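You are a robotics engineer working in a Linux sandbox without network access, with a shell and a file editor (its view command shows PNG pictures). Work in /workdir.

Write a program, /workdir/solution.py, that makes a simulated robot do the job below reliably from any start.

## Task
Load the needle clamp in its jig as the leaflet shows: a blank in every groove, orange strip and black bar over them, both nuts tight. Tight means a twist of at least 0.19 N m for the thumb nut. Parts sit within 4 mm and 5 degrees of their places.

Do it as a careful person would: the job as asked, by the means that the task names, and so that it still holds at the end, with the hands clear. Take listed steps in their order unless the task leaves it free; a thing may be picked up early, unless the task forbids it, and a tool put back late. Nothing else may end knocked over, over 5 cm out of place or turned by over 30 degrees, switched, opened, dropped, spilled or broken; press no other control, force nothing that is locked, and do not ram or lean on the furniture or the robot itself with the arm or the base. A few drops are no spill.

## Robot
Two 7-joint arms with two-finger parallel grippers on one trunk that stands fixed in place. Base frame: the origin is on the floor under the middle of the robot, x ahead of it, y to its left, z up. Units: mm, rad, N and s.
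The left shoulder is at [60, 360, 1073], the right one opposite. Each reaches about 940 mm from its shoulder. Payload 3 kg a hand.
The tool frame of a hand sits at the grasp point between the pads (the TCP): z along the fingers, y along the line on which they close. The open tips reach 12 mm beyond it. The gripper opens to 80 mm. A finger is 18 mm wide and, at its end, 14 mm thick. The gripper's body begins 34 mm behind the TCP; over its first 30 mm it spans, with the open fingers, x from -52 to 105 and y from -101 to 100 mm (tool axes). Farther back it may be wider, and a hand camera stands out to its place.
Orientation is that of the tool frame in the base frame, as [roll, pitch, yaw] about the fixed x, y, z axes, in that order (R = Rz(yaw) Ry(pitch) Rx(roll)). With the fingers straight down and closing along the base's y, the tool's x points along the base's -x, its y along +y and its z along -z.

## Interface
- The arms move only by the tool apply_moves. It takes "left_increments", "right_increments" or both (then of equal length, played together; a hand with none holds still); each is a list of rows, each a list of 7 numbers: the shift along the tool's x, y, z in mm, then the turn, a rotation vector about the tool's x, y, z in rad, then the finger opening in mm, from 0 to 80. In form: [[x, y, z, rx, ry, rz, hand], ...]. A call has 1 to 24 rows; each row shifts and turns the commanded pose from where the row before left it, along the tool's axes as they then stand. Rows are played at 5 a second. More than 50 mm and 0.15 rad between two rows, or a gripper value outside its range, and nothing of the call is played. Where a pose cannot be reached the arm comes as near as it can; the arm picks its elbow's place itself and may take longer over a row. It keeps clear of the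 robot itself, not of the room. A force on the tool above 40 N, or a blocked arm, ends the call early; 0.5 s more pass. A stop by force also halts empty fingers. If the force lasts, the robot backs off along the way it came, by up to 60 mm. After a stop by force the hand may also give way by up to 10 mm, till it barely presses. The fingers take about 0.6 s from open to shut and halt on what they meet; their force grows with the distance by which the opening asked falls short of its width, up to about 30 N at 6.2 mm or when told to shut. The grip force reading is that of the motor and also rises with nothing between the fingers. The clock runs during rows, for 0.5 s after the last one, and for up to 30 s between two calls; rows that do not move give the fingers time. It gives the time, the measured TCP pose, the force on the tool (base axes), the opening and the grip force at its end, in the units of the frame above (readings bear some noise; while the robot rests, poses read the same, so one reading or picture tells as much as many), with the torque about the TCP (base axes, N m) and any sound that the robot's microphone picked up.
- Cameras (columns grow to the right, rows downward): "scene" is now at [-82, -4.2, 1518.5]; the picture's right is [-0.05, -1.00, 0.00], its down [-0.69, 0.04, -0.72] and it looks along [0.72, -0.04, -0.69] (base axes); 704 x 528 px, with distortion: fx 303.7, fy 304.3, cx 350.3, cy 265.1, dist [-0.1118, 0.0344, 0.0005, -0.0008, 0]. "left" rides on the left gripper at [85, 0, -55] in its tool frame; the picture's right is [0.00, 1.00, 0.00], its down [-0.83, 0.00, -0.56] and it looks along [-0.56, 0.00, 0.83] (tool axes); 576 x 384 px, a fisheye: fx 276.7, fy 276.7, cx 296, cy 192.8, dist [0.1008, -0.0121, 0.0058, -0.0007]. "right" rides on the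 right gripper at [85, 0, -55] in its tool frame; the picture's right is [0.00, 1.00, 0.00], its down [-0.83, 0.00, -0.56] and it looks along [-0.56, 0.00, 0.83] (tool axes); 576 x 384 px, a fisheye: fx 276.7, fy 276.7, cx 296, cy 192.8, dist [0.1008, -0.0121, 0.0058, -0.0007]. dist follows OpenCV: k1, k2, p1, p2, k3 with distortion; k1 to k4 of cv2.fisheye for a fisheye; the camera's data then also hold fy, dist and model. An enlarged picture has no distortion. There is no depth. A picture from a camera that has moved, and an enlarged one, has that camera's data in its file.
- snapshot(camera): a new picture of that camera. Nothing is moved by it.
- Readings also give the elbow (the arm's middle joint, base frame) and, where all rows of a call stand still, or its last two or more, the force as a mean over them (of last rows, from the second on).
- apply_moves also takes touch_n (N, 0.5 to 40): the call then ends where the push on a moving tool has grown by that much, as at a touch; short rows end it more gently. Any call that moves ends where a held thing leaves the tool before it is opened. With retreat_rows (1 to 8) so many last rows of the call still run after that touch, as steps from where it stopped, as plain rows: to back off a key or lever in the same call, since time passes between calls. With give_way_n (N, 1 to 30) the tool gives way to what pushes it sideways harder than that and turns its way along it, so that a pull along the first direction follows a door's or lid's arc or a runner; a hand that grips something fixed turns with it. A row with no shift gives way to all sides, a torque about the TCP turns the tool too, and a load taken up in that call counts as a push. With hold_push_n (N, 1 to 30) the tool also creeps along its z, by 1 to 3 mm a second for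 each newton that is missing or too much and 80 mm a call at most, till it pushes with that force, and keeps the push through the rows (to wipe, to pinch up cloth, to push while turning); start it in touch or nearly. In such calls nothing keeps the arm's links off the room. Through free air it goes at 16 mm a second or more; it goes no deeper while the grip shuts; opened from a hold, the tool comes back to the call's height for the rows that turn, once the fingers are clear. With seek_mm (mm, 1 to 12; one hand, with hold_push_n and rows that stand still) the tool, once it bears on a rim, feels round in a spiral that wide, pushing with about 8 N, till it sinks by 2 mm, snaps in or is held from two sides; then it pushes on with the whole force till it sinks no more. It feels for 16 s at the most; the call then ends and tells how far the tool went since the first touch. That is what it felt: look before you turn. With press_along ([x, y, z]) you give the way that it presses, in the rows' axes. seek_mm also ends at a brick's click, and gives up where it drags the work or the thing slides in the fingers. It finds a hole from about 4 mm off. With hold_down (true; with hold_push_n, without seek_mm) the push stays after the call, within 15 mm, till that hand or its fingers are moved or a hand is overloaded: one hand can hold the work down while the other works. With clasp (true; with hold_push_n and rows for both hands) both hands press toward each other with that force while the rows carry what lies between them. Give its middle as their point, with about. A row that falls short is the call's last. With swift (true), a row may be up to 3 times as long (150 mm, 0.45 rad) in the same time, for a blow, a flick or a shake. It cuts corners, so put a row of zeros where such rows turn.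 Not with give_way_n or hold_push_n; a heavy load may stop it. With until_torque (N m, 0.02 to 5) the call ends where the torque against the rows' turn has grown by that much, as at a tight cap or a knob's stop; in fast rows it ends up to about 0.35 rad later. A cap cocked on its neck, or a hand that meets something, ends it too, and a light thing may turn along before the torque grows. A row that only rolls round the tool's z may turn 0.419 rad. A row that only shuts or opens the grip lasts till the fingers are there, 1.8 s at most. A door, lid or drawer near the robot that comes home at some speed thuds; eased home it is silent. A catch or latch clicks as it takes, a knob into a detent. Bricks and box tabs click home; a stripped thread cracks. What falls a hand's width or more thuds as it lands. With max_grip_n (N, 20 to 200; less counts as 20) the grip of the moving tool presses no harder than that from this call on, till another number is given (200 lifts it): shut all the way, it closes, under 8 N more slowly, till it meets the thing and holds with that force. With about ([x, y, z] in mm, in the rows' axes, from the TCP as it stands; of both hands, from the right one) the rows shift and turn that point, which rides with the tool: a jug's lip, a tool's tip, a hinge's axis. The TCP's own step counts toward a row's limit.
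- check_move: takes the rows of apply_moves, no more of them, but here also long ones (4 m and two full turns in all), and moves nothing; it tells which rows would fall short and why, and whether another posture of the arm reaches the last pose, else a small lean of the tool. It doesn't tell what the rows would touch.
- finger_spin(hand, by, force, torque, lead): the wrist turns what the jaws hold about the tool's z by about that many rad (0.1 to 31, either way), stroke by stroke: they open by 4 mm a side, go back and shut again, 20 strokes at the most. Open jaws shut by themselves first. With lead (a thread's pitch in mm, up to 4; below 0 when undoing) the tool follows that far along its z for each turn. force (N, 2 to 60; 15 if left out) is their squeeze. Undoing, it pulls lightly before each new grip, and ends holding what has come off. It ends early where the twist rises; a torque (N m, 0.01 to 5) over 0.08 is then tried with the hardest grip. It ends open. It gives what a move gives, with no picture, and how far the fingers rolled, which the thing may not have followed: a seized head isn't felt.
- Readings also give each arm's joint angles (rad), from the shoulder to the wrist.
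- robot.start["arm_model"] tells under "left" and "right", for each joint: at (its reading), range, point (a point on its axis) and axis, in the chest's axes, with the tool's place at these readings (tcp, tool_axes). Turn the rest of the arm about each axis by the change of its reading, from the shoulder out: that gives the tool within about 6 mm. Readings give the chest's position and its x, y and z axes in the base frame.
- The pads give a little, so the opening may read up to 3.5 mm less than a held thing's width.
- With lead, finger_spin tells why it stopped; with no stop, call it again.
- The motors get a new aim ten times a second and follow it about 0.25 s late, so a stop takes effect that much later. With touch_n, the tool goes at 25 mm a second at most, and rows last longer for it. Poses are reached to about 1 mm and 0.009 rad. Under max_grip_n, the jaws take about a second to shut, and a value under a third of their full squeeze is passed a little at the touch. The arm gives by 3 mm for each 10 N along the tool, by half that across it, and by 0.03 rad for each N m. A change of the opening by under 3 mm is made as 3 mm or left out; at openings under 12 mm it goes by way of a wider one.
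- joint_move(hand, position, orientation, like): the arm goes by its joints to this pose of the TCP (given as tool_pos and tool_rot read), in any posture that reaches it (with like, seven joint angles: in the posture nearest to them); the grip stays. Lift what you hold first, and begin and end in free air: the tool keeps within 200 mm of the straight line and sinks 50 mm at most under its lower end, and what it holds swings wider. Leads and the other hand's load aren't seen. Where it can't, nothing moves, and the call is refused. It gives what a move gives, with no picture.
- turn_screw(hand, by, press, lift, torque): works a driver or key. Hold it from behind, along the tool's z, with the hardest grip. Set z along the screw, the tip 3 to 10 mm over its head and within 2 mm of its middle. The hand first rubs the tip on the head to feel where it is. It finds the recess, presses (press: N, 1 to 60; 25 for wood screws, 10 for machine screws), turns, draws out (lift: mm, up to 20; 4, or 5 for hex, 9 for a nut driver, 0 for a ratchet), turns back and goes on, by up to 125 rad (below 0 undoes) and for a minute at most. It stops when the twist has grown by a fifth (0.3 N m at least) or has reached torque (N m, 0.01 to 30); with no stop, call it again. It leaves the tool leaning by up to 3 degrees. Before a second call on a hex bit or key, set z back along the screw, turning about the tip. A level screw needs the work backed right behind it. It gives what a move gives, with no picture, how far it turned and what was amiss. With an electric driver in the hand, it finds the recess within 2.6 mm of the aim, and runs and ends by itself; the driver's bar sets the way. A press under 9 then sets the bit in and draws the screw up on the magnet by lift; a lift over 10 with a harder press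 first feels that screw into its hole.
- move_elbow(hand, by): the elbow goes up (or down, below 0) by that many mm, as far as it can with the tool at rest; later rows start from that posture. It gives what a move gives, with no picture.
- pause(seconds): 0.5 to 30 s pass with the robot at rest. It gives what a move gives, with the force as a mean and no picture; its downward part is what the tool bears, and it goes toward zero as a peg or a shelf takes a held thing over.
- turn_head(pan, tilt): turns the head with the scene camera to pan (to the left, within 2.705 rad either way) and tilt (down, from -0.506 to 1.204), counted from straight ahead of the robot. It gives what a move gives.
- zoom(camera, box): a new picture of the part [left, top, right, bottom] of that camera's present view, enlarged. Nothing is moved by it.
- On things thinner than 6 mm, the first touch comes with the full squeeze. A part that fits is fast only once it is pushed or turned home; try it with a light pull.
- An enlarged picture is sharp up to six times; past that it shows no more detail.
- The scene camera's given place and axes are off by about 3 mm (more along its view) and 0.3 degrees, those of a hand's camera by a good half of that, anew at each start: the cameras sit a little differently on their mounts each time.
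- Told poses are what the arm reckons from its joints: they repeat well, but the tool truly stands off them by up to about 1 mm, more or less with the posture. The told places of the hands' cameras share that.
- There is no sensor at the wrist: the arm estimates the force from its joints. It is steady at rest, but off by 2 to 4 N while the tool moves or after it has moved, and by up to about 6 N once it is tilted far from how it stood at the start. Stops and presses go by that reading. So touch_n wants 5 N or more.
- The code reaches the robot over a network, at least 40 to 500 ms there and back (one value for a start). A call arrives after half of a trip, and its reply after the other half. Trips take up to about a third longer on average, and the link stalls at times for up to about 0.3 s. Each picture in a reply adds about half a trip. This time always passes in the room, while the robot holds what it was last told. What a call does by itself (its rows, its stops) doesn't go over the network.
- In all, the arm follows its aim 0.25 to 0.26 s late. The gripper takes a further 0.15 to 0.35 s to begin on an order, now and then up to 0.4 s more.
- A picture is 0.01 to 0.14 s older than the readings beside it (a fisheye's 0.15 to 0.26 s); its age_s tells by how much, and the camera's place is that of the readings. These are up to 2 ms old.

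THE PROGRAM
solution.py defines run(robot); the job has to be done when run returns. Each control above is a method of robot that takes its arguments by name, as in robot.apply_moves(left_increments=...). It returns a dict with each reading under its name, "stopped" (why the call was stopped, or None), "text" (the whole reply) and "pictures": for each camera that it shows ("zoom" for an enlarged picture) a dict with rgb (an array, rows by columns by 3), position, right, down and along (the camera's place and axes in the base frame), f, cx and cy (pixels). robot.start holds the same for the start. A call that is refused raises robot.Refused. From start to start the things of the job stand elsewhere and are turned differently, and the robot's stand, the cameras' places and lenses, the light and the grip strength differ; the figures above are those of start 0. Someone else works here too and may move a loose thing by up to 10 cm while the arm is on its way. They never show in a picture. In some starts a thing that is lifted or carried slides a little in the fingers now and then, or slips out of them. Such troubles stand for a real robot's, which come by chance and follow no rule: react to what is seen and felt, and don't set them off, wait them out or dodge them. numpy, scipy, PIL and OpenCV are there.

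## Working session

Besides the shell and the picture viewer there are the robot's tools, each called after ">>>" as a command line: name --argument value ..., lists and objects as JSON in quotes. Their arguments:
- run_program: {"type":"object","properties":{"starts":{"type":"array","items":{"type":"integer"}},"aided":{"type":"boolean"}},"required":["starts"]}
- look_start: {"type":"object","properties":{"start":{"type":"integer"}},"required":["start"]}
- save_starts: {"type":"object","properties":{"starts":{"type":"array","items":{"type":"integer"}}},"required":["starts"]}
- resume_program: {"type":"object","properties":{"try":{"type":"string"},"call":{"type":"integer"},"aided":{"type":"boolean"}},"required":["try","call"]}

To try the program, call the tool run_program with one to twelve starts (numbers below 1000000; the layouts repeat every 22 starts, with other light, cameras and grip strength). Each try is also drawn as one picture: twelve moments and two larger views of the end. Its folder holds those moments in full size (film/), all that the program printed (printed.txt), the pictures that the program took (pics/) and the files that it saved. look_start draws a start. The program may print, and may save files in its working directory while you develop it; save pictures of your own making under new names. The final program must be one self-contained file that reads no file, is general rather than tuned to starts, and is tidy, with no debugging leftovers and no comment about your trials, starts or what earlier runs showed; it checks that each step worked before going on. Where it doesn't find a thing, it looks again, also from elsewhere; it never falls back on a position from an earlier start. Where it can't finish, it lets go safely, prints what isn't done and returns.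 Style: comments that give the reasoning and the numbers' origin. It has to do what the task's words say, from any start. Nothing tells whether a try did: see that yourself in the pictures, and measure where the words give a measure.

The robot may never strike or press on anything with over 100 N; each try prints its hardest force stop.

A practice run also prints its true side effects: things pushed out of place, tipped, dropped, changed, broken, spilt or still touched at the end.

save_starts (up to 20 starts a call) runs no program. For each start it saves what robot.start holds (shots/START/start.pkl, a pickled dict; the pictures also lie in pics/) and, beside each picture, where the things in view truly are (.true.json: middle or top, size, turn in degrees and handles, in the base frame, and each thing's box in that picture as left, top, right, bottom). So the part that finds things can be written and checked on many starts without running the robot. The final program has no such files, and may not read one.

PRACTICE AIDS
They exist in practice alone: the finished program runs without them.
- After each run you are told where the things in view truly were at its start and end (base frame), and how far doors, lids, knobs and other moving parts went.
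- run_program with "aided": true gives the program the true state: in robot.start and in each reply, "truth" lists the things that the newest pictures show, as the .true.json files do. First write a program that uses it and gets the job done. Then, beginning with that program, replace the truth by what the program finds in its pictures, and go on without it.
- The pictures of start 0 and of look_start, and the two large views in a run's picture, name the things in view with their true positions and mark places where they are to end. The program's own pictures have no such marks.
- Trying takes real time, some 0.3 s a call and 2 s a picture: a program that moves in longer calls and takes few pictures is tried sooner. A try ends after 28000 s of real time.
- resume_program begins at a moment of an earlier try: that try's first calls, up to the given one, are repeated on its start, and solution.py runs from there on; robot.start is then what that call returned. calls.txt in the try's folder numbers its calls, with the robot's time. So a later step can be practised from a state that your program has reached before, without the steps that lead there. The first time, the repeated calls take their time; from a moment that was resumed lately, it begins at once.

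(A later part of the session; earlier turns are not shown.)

View /workdir/pics/m.png

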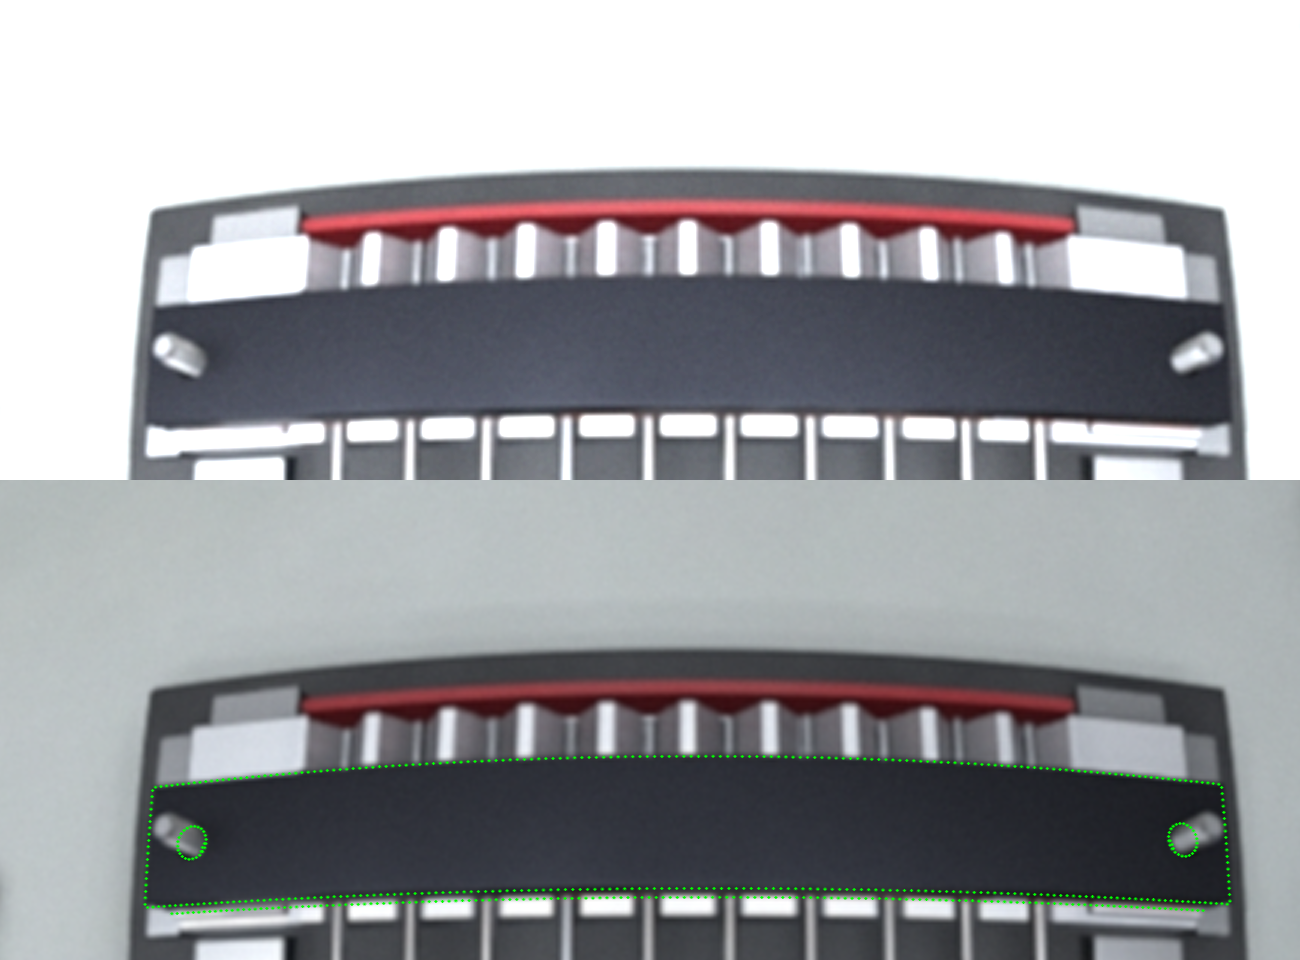

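```bash
cd /workdir && awk '/^#[0-9]+ /{n=substr($1,2)+0} n>=318 && n<=348' runs/027_start67/log.txt | grep '^#\|find_in' | sed 's/w[0-9.]* g.*q \[/q [/; s/{.*}//' | cut -c1-110; grep -A1 '^#16[23] ' runs/027_start69/log.txt | cut -c1-200 | grep -v '^--'; grep "find_in ('nut 0" runs/027_start73/log.txt | tail -2;  grep TRUTH runs/027_start73/log.txt | tail -1 | grep -o 'mb nut[^;]*'
```

```text
#318 t885 apply_ l rows24  -> [500.7 196.5 947.9] q [-0.1 -0.1  0.4  2.7 -0.4  0.2 -0.4]
#319 t889 apply_ l rows15  -> [ 500.2  332.3 1040.5] q [-0.2 -0.4  0.3  2.7  0.2  0.6 -0.1]
   find_in ('nut 1', 320, False, '')
#322 t896 apply_ r rows6  -> [ 500.3 -128.1 1038.8] q [ 0.2 -0.2  0.3  2.5 -0.1  0.7  0.6]
   find_in ('nut 1', 323, False, '')
   find_in ('nut 1', 325, False, '')
#330 t922 apply_ l rows6  -> [ 499.5  130.9 1040.3] q [-0.1 -0.3  0.6  2.5  0.1  0.6  0.5]
#331 t924 joint_ l rows0  -> [ 499.5  130.9 1040.3] q [-0.  -0.3  0.5  2.5  0.   0.6  0.5]
   find_in ('nut 1', 332, False, '')
#337 t960 apply_ l rows6  -> [ 499.6  332.1 1041.2] q [-0.1 -0.4  0.2  2.7  0.1  0.6  0. ]
#338 t966 apply_ r rows24  -> [ 537.2 -340.5  861.9] q [-0.2  0.2  0.2  2.3 -2.7  0.  -0.4]
#339 t967 apply_ r rows2  -> [ 538.4 -349.2  853.5] q [-0.4  0.3  0.3  2.3 -2.8  0.1 -0.5]
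   find_in ('nut 1', 340, False, '')
#342 t972 apply_ r rows6  -> [ 748.2 -350.   853.6] q [ 0.3  0.8 -0.5  1.5 -2.2 -0.4 -0.8]
   find_in ('nut 1', 343, False, '')
#345 t977 apply_ r rows11  -> [540.   1. 854.] q [ 1.6  1.  -1.2  1.8 -2.1 -0.5  0. ]
   find_in ('nut 1', 346, False, '')
#348 t984 apply_ r rows24  -> [ 512.4 -224.   978.6] q [ 1.4  0.3 -1.2  2.1 -2.7 -0.6  2.1]
#162 t346 apply_ l rows1  -> [781.8 -22.3 783.2] w7.1 g0 F[-0.2  1.2  1.3]  q [ 0.7  1.2 -0.3  1.   0.4  0.7  0.4]
!! Mishap: the left hand didn't get where it was sent (it fell short).
#163 t352 apply_ l rows24  -> [691.9   9.4 829.7] w80.0 g0 F[-0.2  1.1 -0.9]  q [ 0.7  0.7 -0.2  1.8 -0.4  0.2 -1.1]
!! Mishap: the left hand didn't get where it was sent (it fell short).
   find_in ('nut 0', 285, True, '[ 831.69 -159.13  764.56] [ 0.2  17.83 -1.31]')
   find_in ('nut 0', 288, True, '[ 831.71 -159.11  764.55] [ 0.16 17.8  -1.05]')
mb nut [834.0, -159.0, 771.0] y-92.0 t16
mb nut [916.0, -329.0, 746.0] y-91.0 t0
```

```bash
cd /workdir && wc -l src/*.py && cat src/60_bench.py
```

```text
  120 src/10_geometry.py
  218 src/20_vision.py
  195 src/30_parts.py
  108 src/40_spot.py
  190 src/50_arm.py
  509 src/60_bench.py
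  511 src/70_job.py
 1851 total
# ---------------------------------------------------------------------------
# Fitting things where they lie, and the room that is left for a hand.
# ---------------------------------------------------------------------------

FOUND = 0.55  # the share of its edges that a part has to show; a right fit has 0.65 to 1
SURE = 0.75  # a share that a wrong fit doesn't get
LEVEL = 1.2 * DEG  # a part that lies on anything else by one end is tilted by more


def refine(views, shape, T, slack, rise=1.0):
    """Fit a part that lies within `slack` mm of T and about `rise` mm of its height."""
    swing = 1e-6 if shape is NUT else slack / norm(shape.points[:, :2], axis=1).max()
    moves = grid_moves(x=(slack, slack / 8), y=(slack, slack / 8), z=(rise, max(rise / 2, 1)), rz=(swing, swing / 6))
    T = search(views, shape, T, moves, slack / 10)
    # A level part may seem tilted by as much as the camera is, some 0.2 degrees.
    lean = 0.004 if tilt(T) < LEVEL else 0.04
    return fit(views, shape, T, [slack, slack, rise, lean, lean, swing], max(1.2, slack / 6))


def refine_long(view, shape, T):
    """Fit a long part that may lie anyhow: its length and its taper in the picture tell its height and its slope."""
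    for far in (36, 9):
        sight = unit(apply(inv(T), view.eye))
        for moves in (grid_moves(x=(far / 4, far / 32), z=(far / 2, far / 6), rx=(0.15, 0.05), rz=(far / 500, far / 4000)),
                      grid_moves(x=(1, 0.5), y=(far, far / 30), z=(far, far / 24))):
            moves[:, :3] += np.outer(moves[:, 2], sight - Z)  # nearer or further, not up or down
            T = search([view], shape, T, moves, far / 40)
    return fit([view], shape, T, [3, 3, 4, 0.06, 0.06, 0.02])


def refine_nut(view, ground, near):
    """Fit a nut that may lie anyhow, with its middle on the line of sight to this place. Its y axis comes out level."""
    fits, rims = [], NUT.points[norm(NUT.points[:, :2], axis=1) > 5]  # a stud under its hole doesn't carry it
    # As a rule it lies on a face or on its rim. A pose that leans has to fit a tenth better to be believed.
    for lies, lean in (((0, 90, 180), 0), ((30, 60, 120, 150), 0.2)):
        for lie in np.array(lies) * DEG:
            for yaw in np.linspace(0, 2 * np.pi, 1 + int(12 * np.sin(lie)), endpoint=False):
                T = flat(near, yaw) @ turn(Y, lie) @ shift(z=-NUT_HEIGHT / 2)
                for slack in (10, 2):
                    T, moves = ground.lower(T, rims, view.eye), grid_moves(x=(slack, 1), y=(slack, 1))
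                    moves[:, :3] = moves[:, :3] @ T[:3, :3]  # level shifts, whichever way it lies
                    T = search([view], NUT, T, moves, 1.0)
                    T, share = fit([view], NUT, T, [1, 1, 1, 0.2 * np.sin(lie), lean, 0], 2.0)
                fits.append((T, share - lean / 2))
        # Only the boss tells its faces apart, so the edges found are counted, less the quarter that chance gives.
        T, share = max(fits, key=lambda f: (f[1] - 0.25) * len(NUT.edges(apply(inv(f[0]), view.eye))[0]))
        if share > SURE or share <= 0:
            break
    return ground.lower(flat(T[:3, 3], np.arctan2(T[1, 2], T[0, 2])) @ turn(Y, tilt(T)), rims, view.eye), share


def refine_blank(view, T, slack):
    """Fit a blank that lies on T's line, within `slack` mm along it."""
    T = search([view], BLANK, T, grid_moves(x=(slack, 0.5), y=(1, 0.5)), 0.3)
    return fit([view], BLANK, T, [2, 0.7, 0.3, 0, 0.003, 0.01], 0.8)


def refine_stray(view, ground, rough):
    """Fit a blank that rests on whatever is under it. Only its ends tell where on its line it lies."""
    def fitted(T, slack):
        T = ground.settle("blank", T, view.eye)
        T = search([view], BLANK, T, grid_moves(y=(slack, slack / 8), rz=(slack / 80, slack / 500)), slack / 10)
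        return fit([view], BLANK, T, [0.3, 1, 0.5, 0, 0.01, 0.01], 1.0)

    fits = [fitted(fitted(rough @ shift(x=along), 6)[0], 2) for along in span(40, 4)]
    T, _ = max(fits, key=lambda found: found[1])
    return max((fitted(T @ shift(x=along), 1) for along in span(4, 1)), key=lambda found: found[1])


def gleam(view, T, low, high):
    """By how much a blank at T outshines what lies on both sides of it, along this stretch of it."""
    axis = apply(T, np.outer(np.arange(low, high), X))
    across = unit(np.cross(T[:3, 0], axis - view.eye))
    points = axis[:, None] + span(4.5, 0.5)[:, None] * across[:, None]
    seen = view.shows(points.reshape(-1, 3)).reshape(len(axis), -1).all(1)
    if seen.sum() < 10:
        return 0.0
    light = np.median(view.sample(view.project(points[seen])).mean(2), axis=0)
    return light[6:-6].max() / (max(light[:3].mean(), light[-3:].mean()) + 5) - 1


GLEAMS = 0.4  # over the dark jig or the blue pallet a blank gives 0.8 or more, an empty place under 0


@functools.lru_cache(None)
def hand_cloud(opening):
    """Points all over the hand, with 3 mm to spare around all but the fingers."""
    points = []
    for i, corners in enumerate(hand_corners(opening)):
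        spare, step = (0, 2) if i < 6 else (3, 4)
        corners = corners + spare * np.sign(corners - corners.mean(0))
        for a, b, c in corners[ConvexHull(corners).simplices]:
            n = int(max(norm(b - a), norm(c - a), norm(c - b)) / step) + 1
            u, v = (w[np.add(*np.mgrid[:n + 1, :n + 1]) <= n] / n for w in np.mgrid[:n + 1, :n + 1])
            cloud = a + np.outer(u, b - a) + np.outer(v, c - a)
            points.append(cloud[np.unique(np.round(cloud / step), axis=0, return_index=True)[1]])
    return np.vstack(points)


def grasp(place, yaw, nod=0.0, cant=0.0):
    """A hand's pose from above, in degrees: `nod` turns it about the line on which the fingers
    close and lifts the camera's side, `cant` tips that line."""
    return flat(place, yaw * DEG) @ DOWN @ turn(X, -cant * DEG) @ turn(Y, nod * DEG)


def tips_at(T, height, opening):
    """The pose, raised or lowered till the fingertips' lowest corner is at this height."""
    return raised(T, height - apply(T, np.vstack(hand_corners(opening)[:6]))[:, 2].min())


def underside(name):
    """Points, 2 mm apart, on which a thing can rest."""
    low, high = bounds(name).min(0), bounds(name).max(0)
    points = box(span(high[0] - BLANK_RADIUS, 2), span(high[1] - BLANK_RADIUS, 2), [low[2]])
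    if shape_of(name) is NUT:  # it stands on its boss
        return box(span(6, 2), span(6, 2), [0])
    if shape_of(name) is BLANK:
        return points * (1, 0, 1)
    if shape_of(name) in (STRIP, BAR):  # a stud under a hole doesn't carry them
        return points[norm(np.abs(points[:, :2]) - (0, STUDS[1, 1]), axis=1) > 6]
    return points


class Relief:
    """The height of what stands on the table, mm by mm, widened by a margin (or narrowed, below 0)."""

    def __init__(self, table, things, margin=2):
        self.heights = np.full(np.ptp(AREA, axis=0).astype(int), table, np.float32)
        for name, T in things.items():
            for corners, faces in zip(shape_of(name).corners, shape_of(name).solids):
                corners, faces = apply(T, corners), faces @ inv(T)
                outline = cv2.convexHull(np.rint(corners[:, :2] - AREA[0]).astype(np.int32))
                x, y, wide, long = cv2.boundingRect(outline)
                mask = cv2.fillConvexPoly(np.zeros((long, wide), np.uint8), outline - (x, y), 1)
                points = np.argwhere(mask.T) + (x, y) + AREA[0]
                roof = faces[np.argmax(faces[:, 2])]
                top = np.minimum(-(points @ roof[:2] + roof[3]) / roof[2], corners[:, 2].max())
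                self.heights[self.cells(points)] = np.maximum(self.heights[self.cells(points)], top)
        disc = cv2.getStructuringElement(cv2.MORPH_ELLIPSE, (2 * abs(margin) + 1,) * 2)
        self.heights = (cv2.dilate if margin > 0 else cv2.erode)(self.heights, disc)

    def cells(self, points):
        return tuple(np.clip(np.rint(points[:, :2] - AREA[0]).astype(int), 0, np.array(self.heights.shape) - 1).T)

    def gap(self, points):
        """How far these points can sink before one of them touches."""
        return (points[:, 2] - self.heights[self.cells(points)]).min()

    def lower(self, T, points, eye):
        """T, moved along the line of sight till one of these points of it touches."""
        for _ in range(2):
            sight = T[:3, 3] - eye
            T = shift(*-sight * self.gap(apply(T, points)) / sight[2]) @ T
        return T

    def settle(self, name, T, eye):
        """The pose in which a thing rests, its middle as low as can be, on the line of sight to T."""
        points, sight = underside(name), T[:3, 3] - eye
        rows = np.column_stack([np.ones(len(points)), points[:, :2], -points[:, :2]])
        for _ in range(3):
            needed = self.heights[self.cells(apply(level(T), points))] - points[:, 2]
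            # The unknowns are its height and its slopes up and down; a slope costs a little.
            z, *slopes = linprog([1, 2, 2, 2, 2], -rows, -needed).x
            along_x, along_y = np.arctan(np.subtract(slopes[:2], slopes[2:]))
            T = flat(eye + sight * (z - eye[2]) / sight[2], heading(T)) @ turn(Y, -along_x) @ turn(X, along_y)
        return T


# ---------------------------------------------------------------------------
# What is where, and how a hand gets there.
# ---------------------------------------------------------------------------

TRIES = 6


class Bench:
    """Knows the things on the table, finds them anew, and picks them up and puts them down."""

    def __init__(self, robot):
        self.robot = robot
        self.left, self.right = Arm(robot, "left"), Arm(robot, "right")
        self.table = 750.0  # a usual height, until it is measured
        self.jig = None
        self.seated = {}  # poses in the jig's frame
        self.stock = {f"blank in slot {j}": shift(y=y, z=CARRIER + BLANK_RADIUS)  # poses in the pallet's frame
                      for j, y in enumerate(GROOVES)}
        self.loose = {}  # poses in the base frame
        self.missing = {}  # where things that have gone were last

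    def things(self, *but):
        known = dict(self.loose)
        for base, parts in ((self.jig, {"jig": np.eye(4), **self.seated}), (self.loose.get("pallet"), self.stock)):
            if base is not None:
                known.update({name: base @ T for name, T in parts.items()})
        return {name: T for name, T in known.items() if name not in but}

    def among(self, view, things):
        """The view, with these things as screens."""
        view = copy.copy(view)
        view.screens = view.screens + [(T, shape_of(name).solids) for name, T in things.items()]
        return view

    def note(self, name, T):
        """Keep a fitted pose, less the slight tilt that any fit has. An upright nut is the same from all sides."""
        if tilt(T) < LEVEL:
            T = flat(T[:3, 3], 0 if shape_of(name) is NUT else heading(T))
        self.loose[name] = T
        self.missing.pop(name, None)

    def arms_for(self, place):
        """Both arms, the nearer one first."""
        return sorted((self.left, self.right), key=lambda arm: norm(place - arm.shoulder))

    # -- Moving about -------------------------------------------------------

    def route(self, arm, goal):
        """Go up, across and down to a pose."""
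        start = arm.aim
        ways = [start, goal]
        if abs(arm.posture(start)[0] - arm.posture(goal)[0]) > 0.7 and max(start[0, 3], goal[0, 3]) > 700:
            # A big turn is made where the camera can't swing into the leaflet behind the parts.
            middle = (start[:3, 3] + goal[:3, 3]) / 2
            middle[0] = min(start[0, 3], goal[0, 3], 700)
            ways = [start, placed(start, middle), placed(goal, middle), goal]
        points = np.vstack(hand_corners(arm.opening) + ([bounds(arm.load, arm.held)] if arm.load else []))
        hang = max(T[2, 3] - apply(T, points)[:, 2].min()
                   for a, b in zip(ways, ways[1:]) for T in [a] + arm.path(a, b, 45))
        # As a rule the tallest thing is a stud in the jig; 10 mm are kept over it.
        tops = [bounds(name, T)[:, 2].max() for name, T in self.things().items()]
        height = max(tops + [self.table + PLATE + STUD_TOP]) + 10 + hang
        ways = [raised(T, max(0, height - T[2, 3])) for T in ways] + [goal]
        arm.move(*[b for a, b in zip([start] + ways, ways) if not np.allclose(a, b)])

    def park(self, arm, y=330.0):
        """Stand back on the hand's own side, from where its camera has the whole table in view."""
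        # The lean takes the fingers out of the line of sight to the table's far side.
        goal = pointing((500, arm.sign * y, self.table + 300), 0, (0.27, 0))
        if norm(goal[:3, 3] - arm.aim[:3, 3]) > 15:
            self.route(arm, goal)
        if arm.wound > 0.3:
            arm.unwind()

    def travel(self, arm, goal):
        """Go to a pose over the table, with the other hand out of the way."""
        self.park(self.left if arm is self.right else self.right)
        if arm.wound > 1.0 and not arm.load:
            self.park(arm)
        self.route(arm, goal)

    def overlook(self, arm, place):
        """A picture from straight above, which has a place on the table in its middle, clear of the fingers."""
        # The camera is 40 mm ahead of the TCP and has to stay short of the leaflet.
        x = min(place[0], self.jig[0, 3] + 60) - 88
        if not arm.load:
            arm.opening, arm.closed = 80.0, False
        self.travel(arm, grasp((x, place[1], self.table + 115), 180, 34))
        return arm.look()

    # -- Finding things -----------------------------------------------------

    def find_jig(self):
        """Find the jig, and with it the table's height, where the two cameras' sight lines meet."""
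        views = [arm.look() for arm in (self.left, self.right)]
        table = self.table
        for _ in range(2):
            seen = [spot(view, JIG, table + PLATE, table, 1, {}) for view in views]
            if not all(seen):
                return False
            (a, b), (p, q) = [view.eye for view in views], [found[0][:3, 3] for found in seen]
            s, t = np.linalg.lstsq(np.stack([p - a, b - q], 1), b - a, rcond=None)[0]
            rough = placed(seen[1][0], (a + s * (p - a) + b + t * (q - b)) / 2)
            table = rough[2, 3] - PLATE
        views = [arm.look(bounds("jig", rough)) for arm in (self.left, self.right)]
        fits = []
        for T in (rough, rough @ shift(x=-75) @ turn(Z, np.pi)):  # its plate looks the same either way round
            T = search(views, JIG, T, grid_moves(x=(14, 2), y=(14, 2), z=(14, 2), rz=(0.06, 0.02)), 1.5)
            fits.append(fit(views, JIG, T, [5, 5, 5, 0.004, 0.004, 0.03], 2.5))
        T, share = max(fits, key=lambda found: found[1])
        if share > FOUND:
            self.jig, self.table = level(T), T[2, 3] - PLATE
        return share > FOUND

    def survey(self):
        for arm in (self.left, self.right):
            arm.calibrate()
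        for y in (250, 150, 380):
            for arm in (self.left, self.right):
                self.park(arm, y)
            if self.find_jig():
                break
        else:
            raise Stuck("the jig is nowhere to be seen")
        # From afar the height comes out a few mm wrong; the jig's size in a close view gives it better.
        T, share = refine([self.overlook(self.right, apply(self.jig, (-37, 0, 0)))], JIG, self.jig, 8, rise=5.0)
        if share < FOUND:
            raise Mishap("the jig is not where it seemed to be")
        self.jig, self.table = level(T), T[2, 3] - PLATE
        self.park(self.right)
        # What is missed here is looked for again when its turn comes.
        self.find_in(self.left, self.left.look(), "pallet")
        view = self.right.look()
        for name in ("jaw", "strip", "bar", "nut 0", "nut 1"):
            self.find_in(self.right, view, name)
        if {"strip", "bar"} <= self.loose.keys():  # they hide much of their rest, but tell where it is
            x, y = (self.loose["strip"] + self.loose["bar"])[:2, 3] / 2
            self.missing["rest"] = placed(level(self.loose["strip"]), (x, y, self.table))
        if self.find_in(self.right, view, "rest"):
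            for name in ("strip", "bar"):  # and it tells how high they lie
                self.find_in(self.right, view, name)

    def pin_down(self, view, name, rough):
        """Fit a thing that was spotted here. Most likely it rests on what is known to be under it."""
        shape, fits = shape_of(name), []
        ground = Relief(self.table, {} if shape in (PALLET, REST) else self.things(name), -1)
        if shape is NUT and (name in self.missing or tilt(rough) > LEVEL):  # it may have fallen over
            return refine_nut(view, ground, apply(rough, Z * NUT_HEIGHT / 2))
        if shape is BLANK:
            return refine_stray(view, Relief(self.table, self.things(name), 0), rough)
        # The jaw's red stop, by which it is spotted, is 24.5 mm off its middle.
        for way in [rough, rough @ shift(x=49) @ turn(Z, np.pi)] if shape is JAW else [rough]:
            T = way
            for slack in (10, 4):
                T = ground.settle(name, T, view.eye)
                T, share = refine([view], shape, T, slack, rise=0 if tilt(T) < LEVEL else 3.0)
                fits.append((T, share))
            if shape.ends and share < SURE:
                # A pose that nothing known supports has to fit a tenth better to be believed.
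                fits += [(T, share - 0.1) for T, share in (refine_long(view, shape, way), refine_long(view, shape, T))]
        return max(fits, key=lambda found: found[1])

    def find_in(self, arm, view, name):
        """Look for a loose thing all over a view, and take a closer look at each likely spot."""
        shape, others, fits = shape_of(name), self.things(name), [(None, FOUND)]
        # It lies on the table, on a carrier, or on the clamp.
        heights = [CARRIER, 0, 40] if shape in (STRIP, BAR) else [0, CARRIER, 40]
        spots = (T for z in heights for T in spot(view, shape, self.table + z, self.table, 3, others))
        last = [self.missing[name]] if name in self.missing and shape is not BLANK else []
        for rough in itertools.chain(last, spots):
            around = box((-1, 1), (-1, 1), [0])[:, None] * (40 if shape is BLANK else 8)
            close = self.among(arm.look(bounds(name, rough) + around), others)
            T, share = self.pin_down(close, name, rough)
            if close.shows(apply(T, shape.edges(apply(inv(T), close.eye))[0])).mean() > 1 / 3:
                fits.append((T, share))
                if share > SURE:
                    break
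        T, _ = max(fits, key=lambda found: found[1])
        if T is not None:
            self.note(name, T)
        return T is not None

    def find_over(self, place, name):
        """Look for a thing from above a place. If it shows off to the side, look once more from above it."""
        for _ in range(2):
            arm = self.arms_for(place)[0]
            view = self.overlook(arm, place)
            if not self.find_in(arm, view, name):
                break
            if norm((self.loose[name][:3, 3] - place)[:2]) < 40:
                # Whatever has moved it may have moved its neighbours, too.
                for other, T in list(self.loose.items()):
                    if other != name and norm(T[:3, 3] - place) < 130:
                        self.missing[other] = T
                        self.find_in(arm, view, other)
                        self.missing.pop(other, None)
                return True
            self.missing[name] = self.loose.pop(name)
            place = self.missing[name][:3, 3]
        return False

    def find(self, name):
        """See to it that a loose thing's pose is known: look where it was last, then from afar
        with either hand, then over each part of the table."""
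        if name in self.loose or name in self.missing and self.find_over(self.missing[name][:3, 3], name):
            return
        for arm in (self.right, self.left):
            self.park(arm)
        for arm, y in itertools.product((self.right, self.left), (330, 130)):
            self.park(arm, y)
            if self.find_in(arm, arm.look(), name):
                return
        for y, x in itertools.product((-300, 50, 400), (-190, 20)):
            if self.find_over(apply(self.jig, (x, y, 0)), name):
                return
        raise Stuck(f"the {name} is nowhere to be seen")

    def lift_all(self, by):
        """Each posture of an arm has its own mm of error in height, which all things share."""
        self.table, self.jig = self.table + by, raised(self.jig, by)
        self.loose = {name: raised(T, by) for name, T in self.loose.items()}

    def look_again(self, view, name):
        """Fit a loose thing to a new picture: someone may have moved it."""
        shape, was = shape_of(name), self.loose[name]
        view = self.among(view, self.things(name))
        if shape is NUT and tilt(was) > LEVEL:
            T, share = self.pin_down(view, name, was)
        else:
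            T, share = refine([view], shape, was, 8, rise=0 if shape is NUT else 2.5)
        risen = T[2, 3] - was[2, 3]
        if share < (FOUND if abs(risen) < 4 else SURE):
            self.missing[name] = self.loose.pop(name)
            raise Mishap(f"the {name} is not where it was")
        if max(tilt(was), tilt(T)) < LEVEL and abs(risen) < 4:
            self.lift_all(risen)
        self.note(name, T)

    def register(self, view):
        """Fit the jig, with the clamp as far as it is built, to this view."""
        whole = JIG
        for name in ("jaw", "strip", "bar"):
            if name in self.seated:
                whole = whole.joined(shape_of(name), self.seated[name])
        T, share = refine([self.among(view, self.loose)], whole, level(self.jig), 4, rise=3.0)
        if share < FOUND:
            raise Mishap("the jig doesn't show as it should")
        self.lift_all(T[2, 3] - self.jig[2, 3])
        self.jig = T

    # -- Picking up and putting down ----------------------------------------

    def clear_grasp(self, arm, grasps, opening, ends):
        """The first of the grasps that is in reach and clear at each end (the part's pose, a relief)."""
        for G in grasps:
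            if all(arm.reaches(T @ G) and arm.reaches(raised(T @ G, 40)) for T, _ in ends) and \
                    all(relief.gap(apply(T @ G, hand_cloud(opening))) > 0.4 for T, relief in ends):
                return G
        return None

    def grab(self, arm, name, goal):
        """Feel down to this pose, shut the fingers, and check that they have the thing."""
        arm.move(raised(goal, 24))  # the tips are still over the tallest teeth
        self.missing[name] = self.loose.pop(name)  # if this fails, it has to be looked at anew
        if arm.feel(goal):
            # Up to 3 mm early it is the thing's support, which the tips mustn't press on as they shut.
            if arm.pose[2, 3] > goal[2, 3] + 3:
                raise Mishap(f"the fingers met something on their way to the {name}")
            arm.rise(0.6)
        arm.shut()
        # The pads give, so the reading may lie up to 3.5 mm under the width.
        if not max(width_of(name) - 4.5, 0.8) < arm.width < width_of(name) + 1.5:
            raise Mishap(f"the fingers didn't get the {name}")
        arm.load, arm.source = name, self.missing.pop(name)
        arm.held = inv(arm.pose) @ arm.source
        arm.held[1, 3] = 0  # the fingers have centred it
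        arm.rise(12, step=4)

    def take(self, arm, name, opening, plan):
        """Pick a loose thing up; `plan` gives the grasp for the way that it is known to lie, or None."""
        def goal():
            G = plan()
            if G is None:
                self.missing[name] = self.loose.pop(name)  # it may be misjudged, and is looked at anew
                raise Mishap(f"there is no room to take the {name}")
            return self.loose[name] @ G

        arm.opening, arm.closed = opening, False
        above = raised(goal(), 45)
        if shape_of(name).ends:  # from this high over its middle, the camera has both ends in view
            higher = placed(above, self.loose[name][:3, 3] + 110 * Z), raised(above, 45)
            above = next(filter(arm.reaches, higher), above)
        self.travel(arm, above)
        self.look_again(arm.look(bounds(name, self.loose[name])), name)
        self.grab(arm, name, goal())

    def set_down(self, arm, T, above=10):
        """Carry the load to this pose, lower it till it touches, and let go."""
        name, goal = arm.load, T @ inv(arm.held)
        self.travel(arm, raised(goal, above))
        arm.feel(raised(goal, -2))
        self.loose[name] = T
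        arm.open()
        arm.rise(45)

    def free_spot(self, name):
        """The place in front of the jig where a thing has most room around it, up to 45 mm."""
        bare = Relief(self.table, self.things(name))
        room = cv2.distanceTransform((bare.heights < self.table + 1).astype(np.uint8), cv2.DIST_L2, 5)
        spots = [flat((*apply(self.jig, (x, y, 0))[:2], self.table), heading(self.jig))
                 for y in (0, -65, 65, -130, 130, -195, 195, -260) for x in (-180, -225)]
        return max(spots, key=lambda T: min(room[bare.cells(apply(T, underside(name)))].min(), 45))

    def recover(self):
        """After a mishap: put back what is still held, note what was lost, and lift the hands clear."""
        for arm in (self.left, self.right):
            if arm.holds:
                # It may hang crooked, so it is lowered gently from higher up.
                arm.rise(30)
                self.set_down(arm, arm.source, above=35)
            elif arm.load:
                self.missing[arm.load], arm.load = arm.pose @ arm.held, None
                arm.rise(40)
            elif arm.closed:
                # Shut on a thing that they don't count as held, they let go of it. Empty, they get clear first.
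                if arm.width < 0.8:
                    arm.rise(30)
                arm.open()

    def persist(self, step, *args):
        """Do a step, and begin it anew after each mishap."""
        for _ in range(TRIES):
            try:
                self.recover()
                return step(*args)
            except (Mishap, self.robot.Refused) as mishap:
                trouble = str(mishap)
                print(f"Mishap: {trouble}.")
        raise Stuck(trouble)
```

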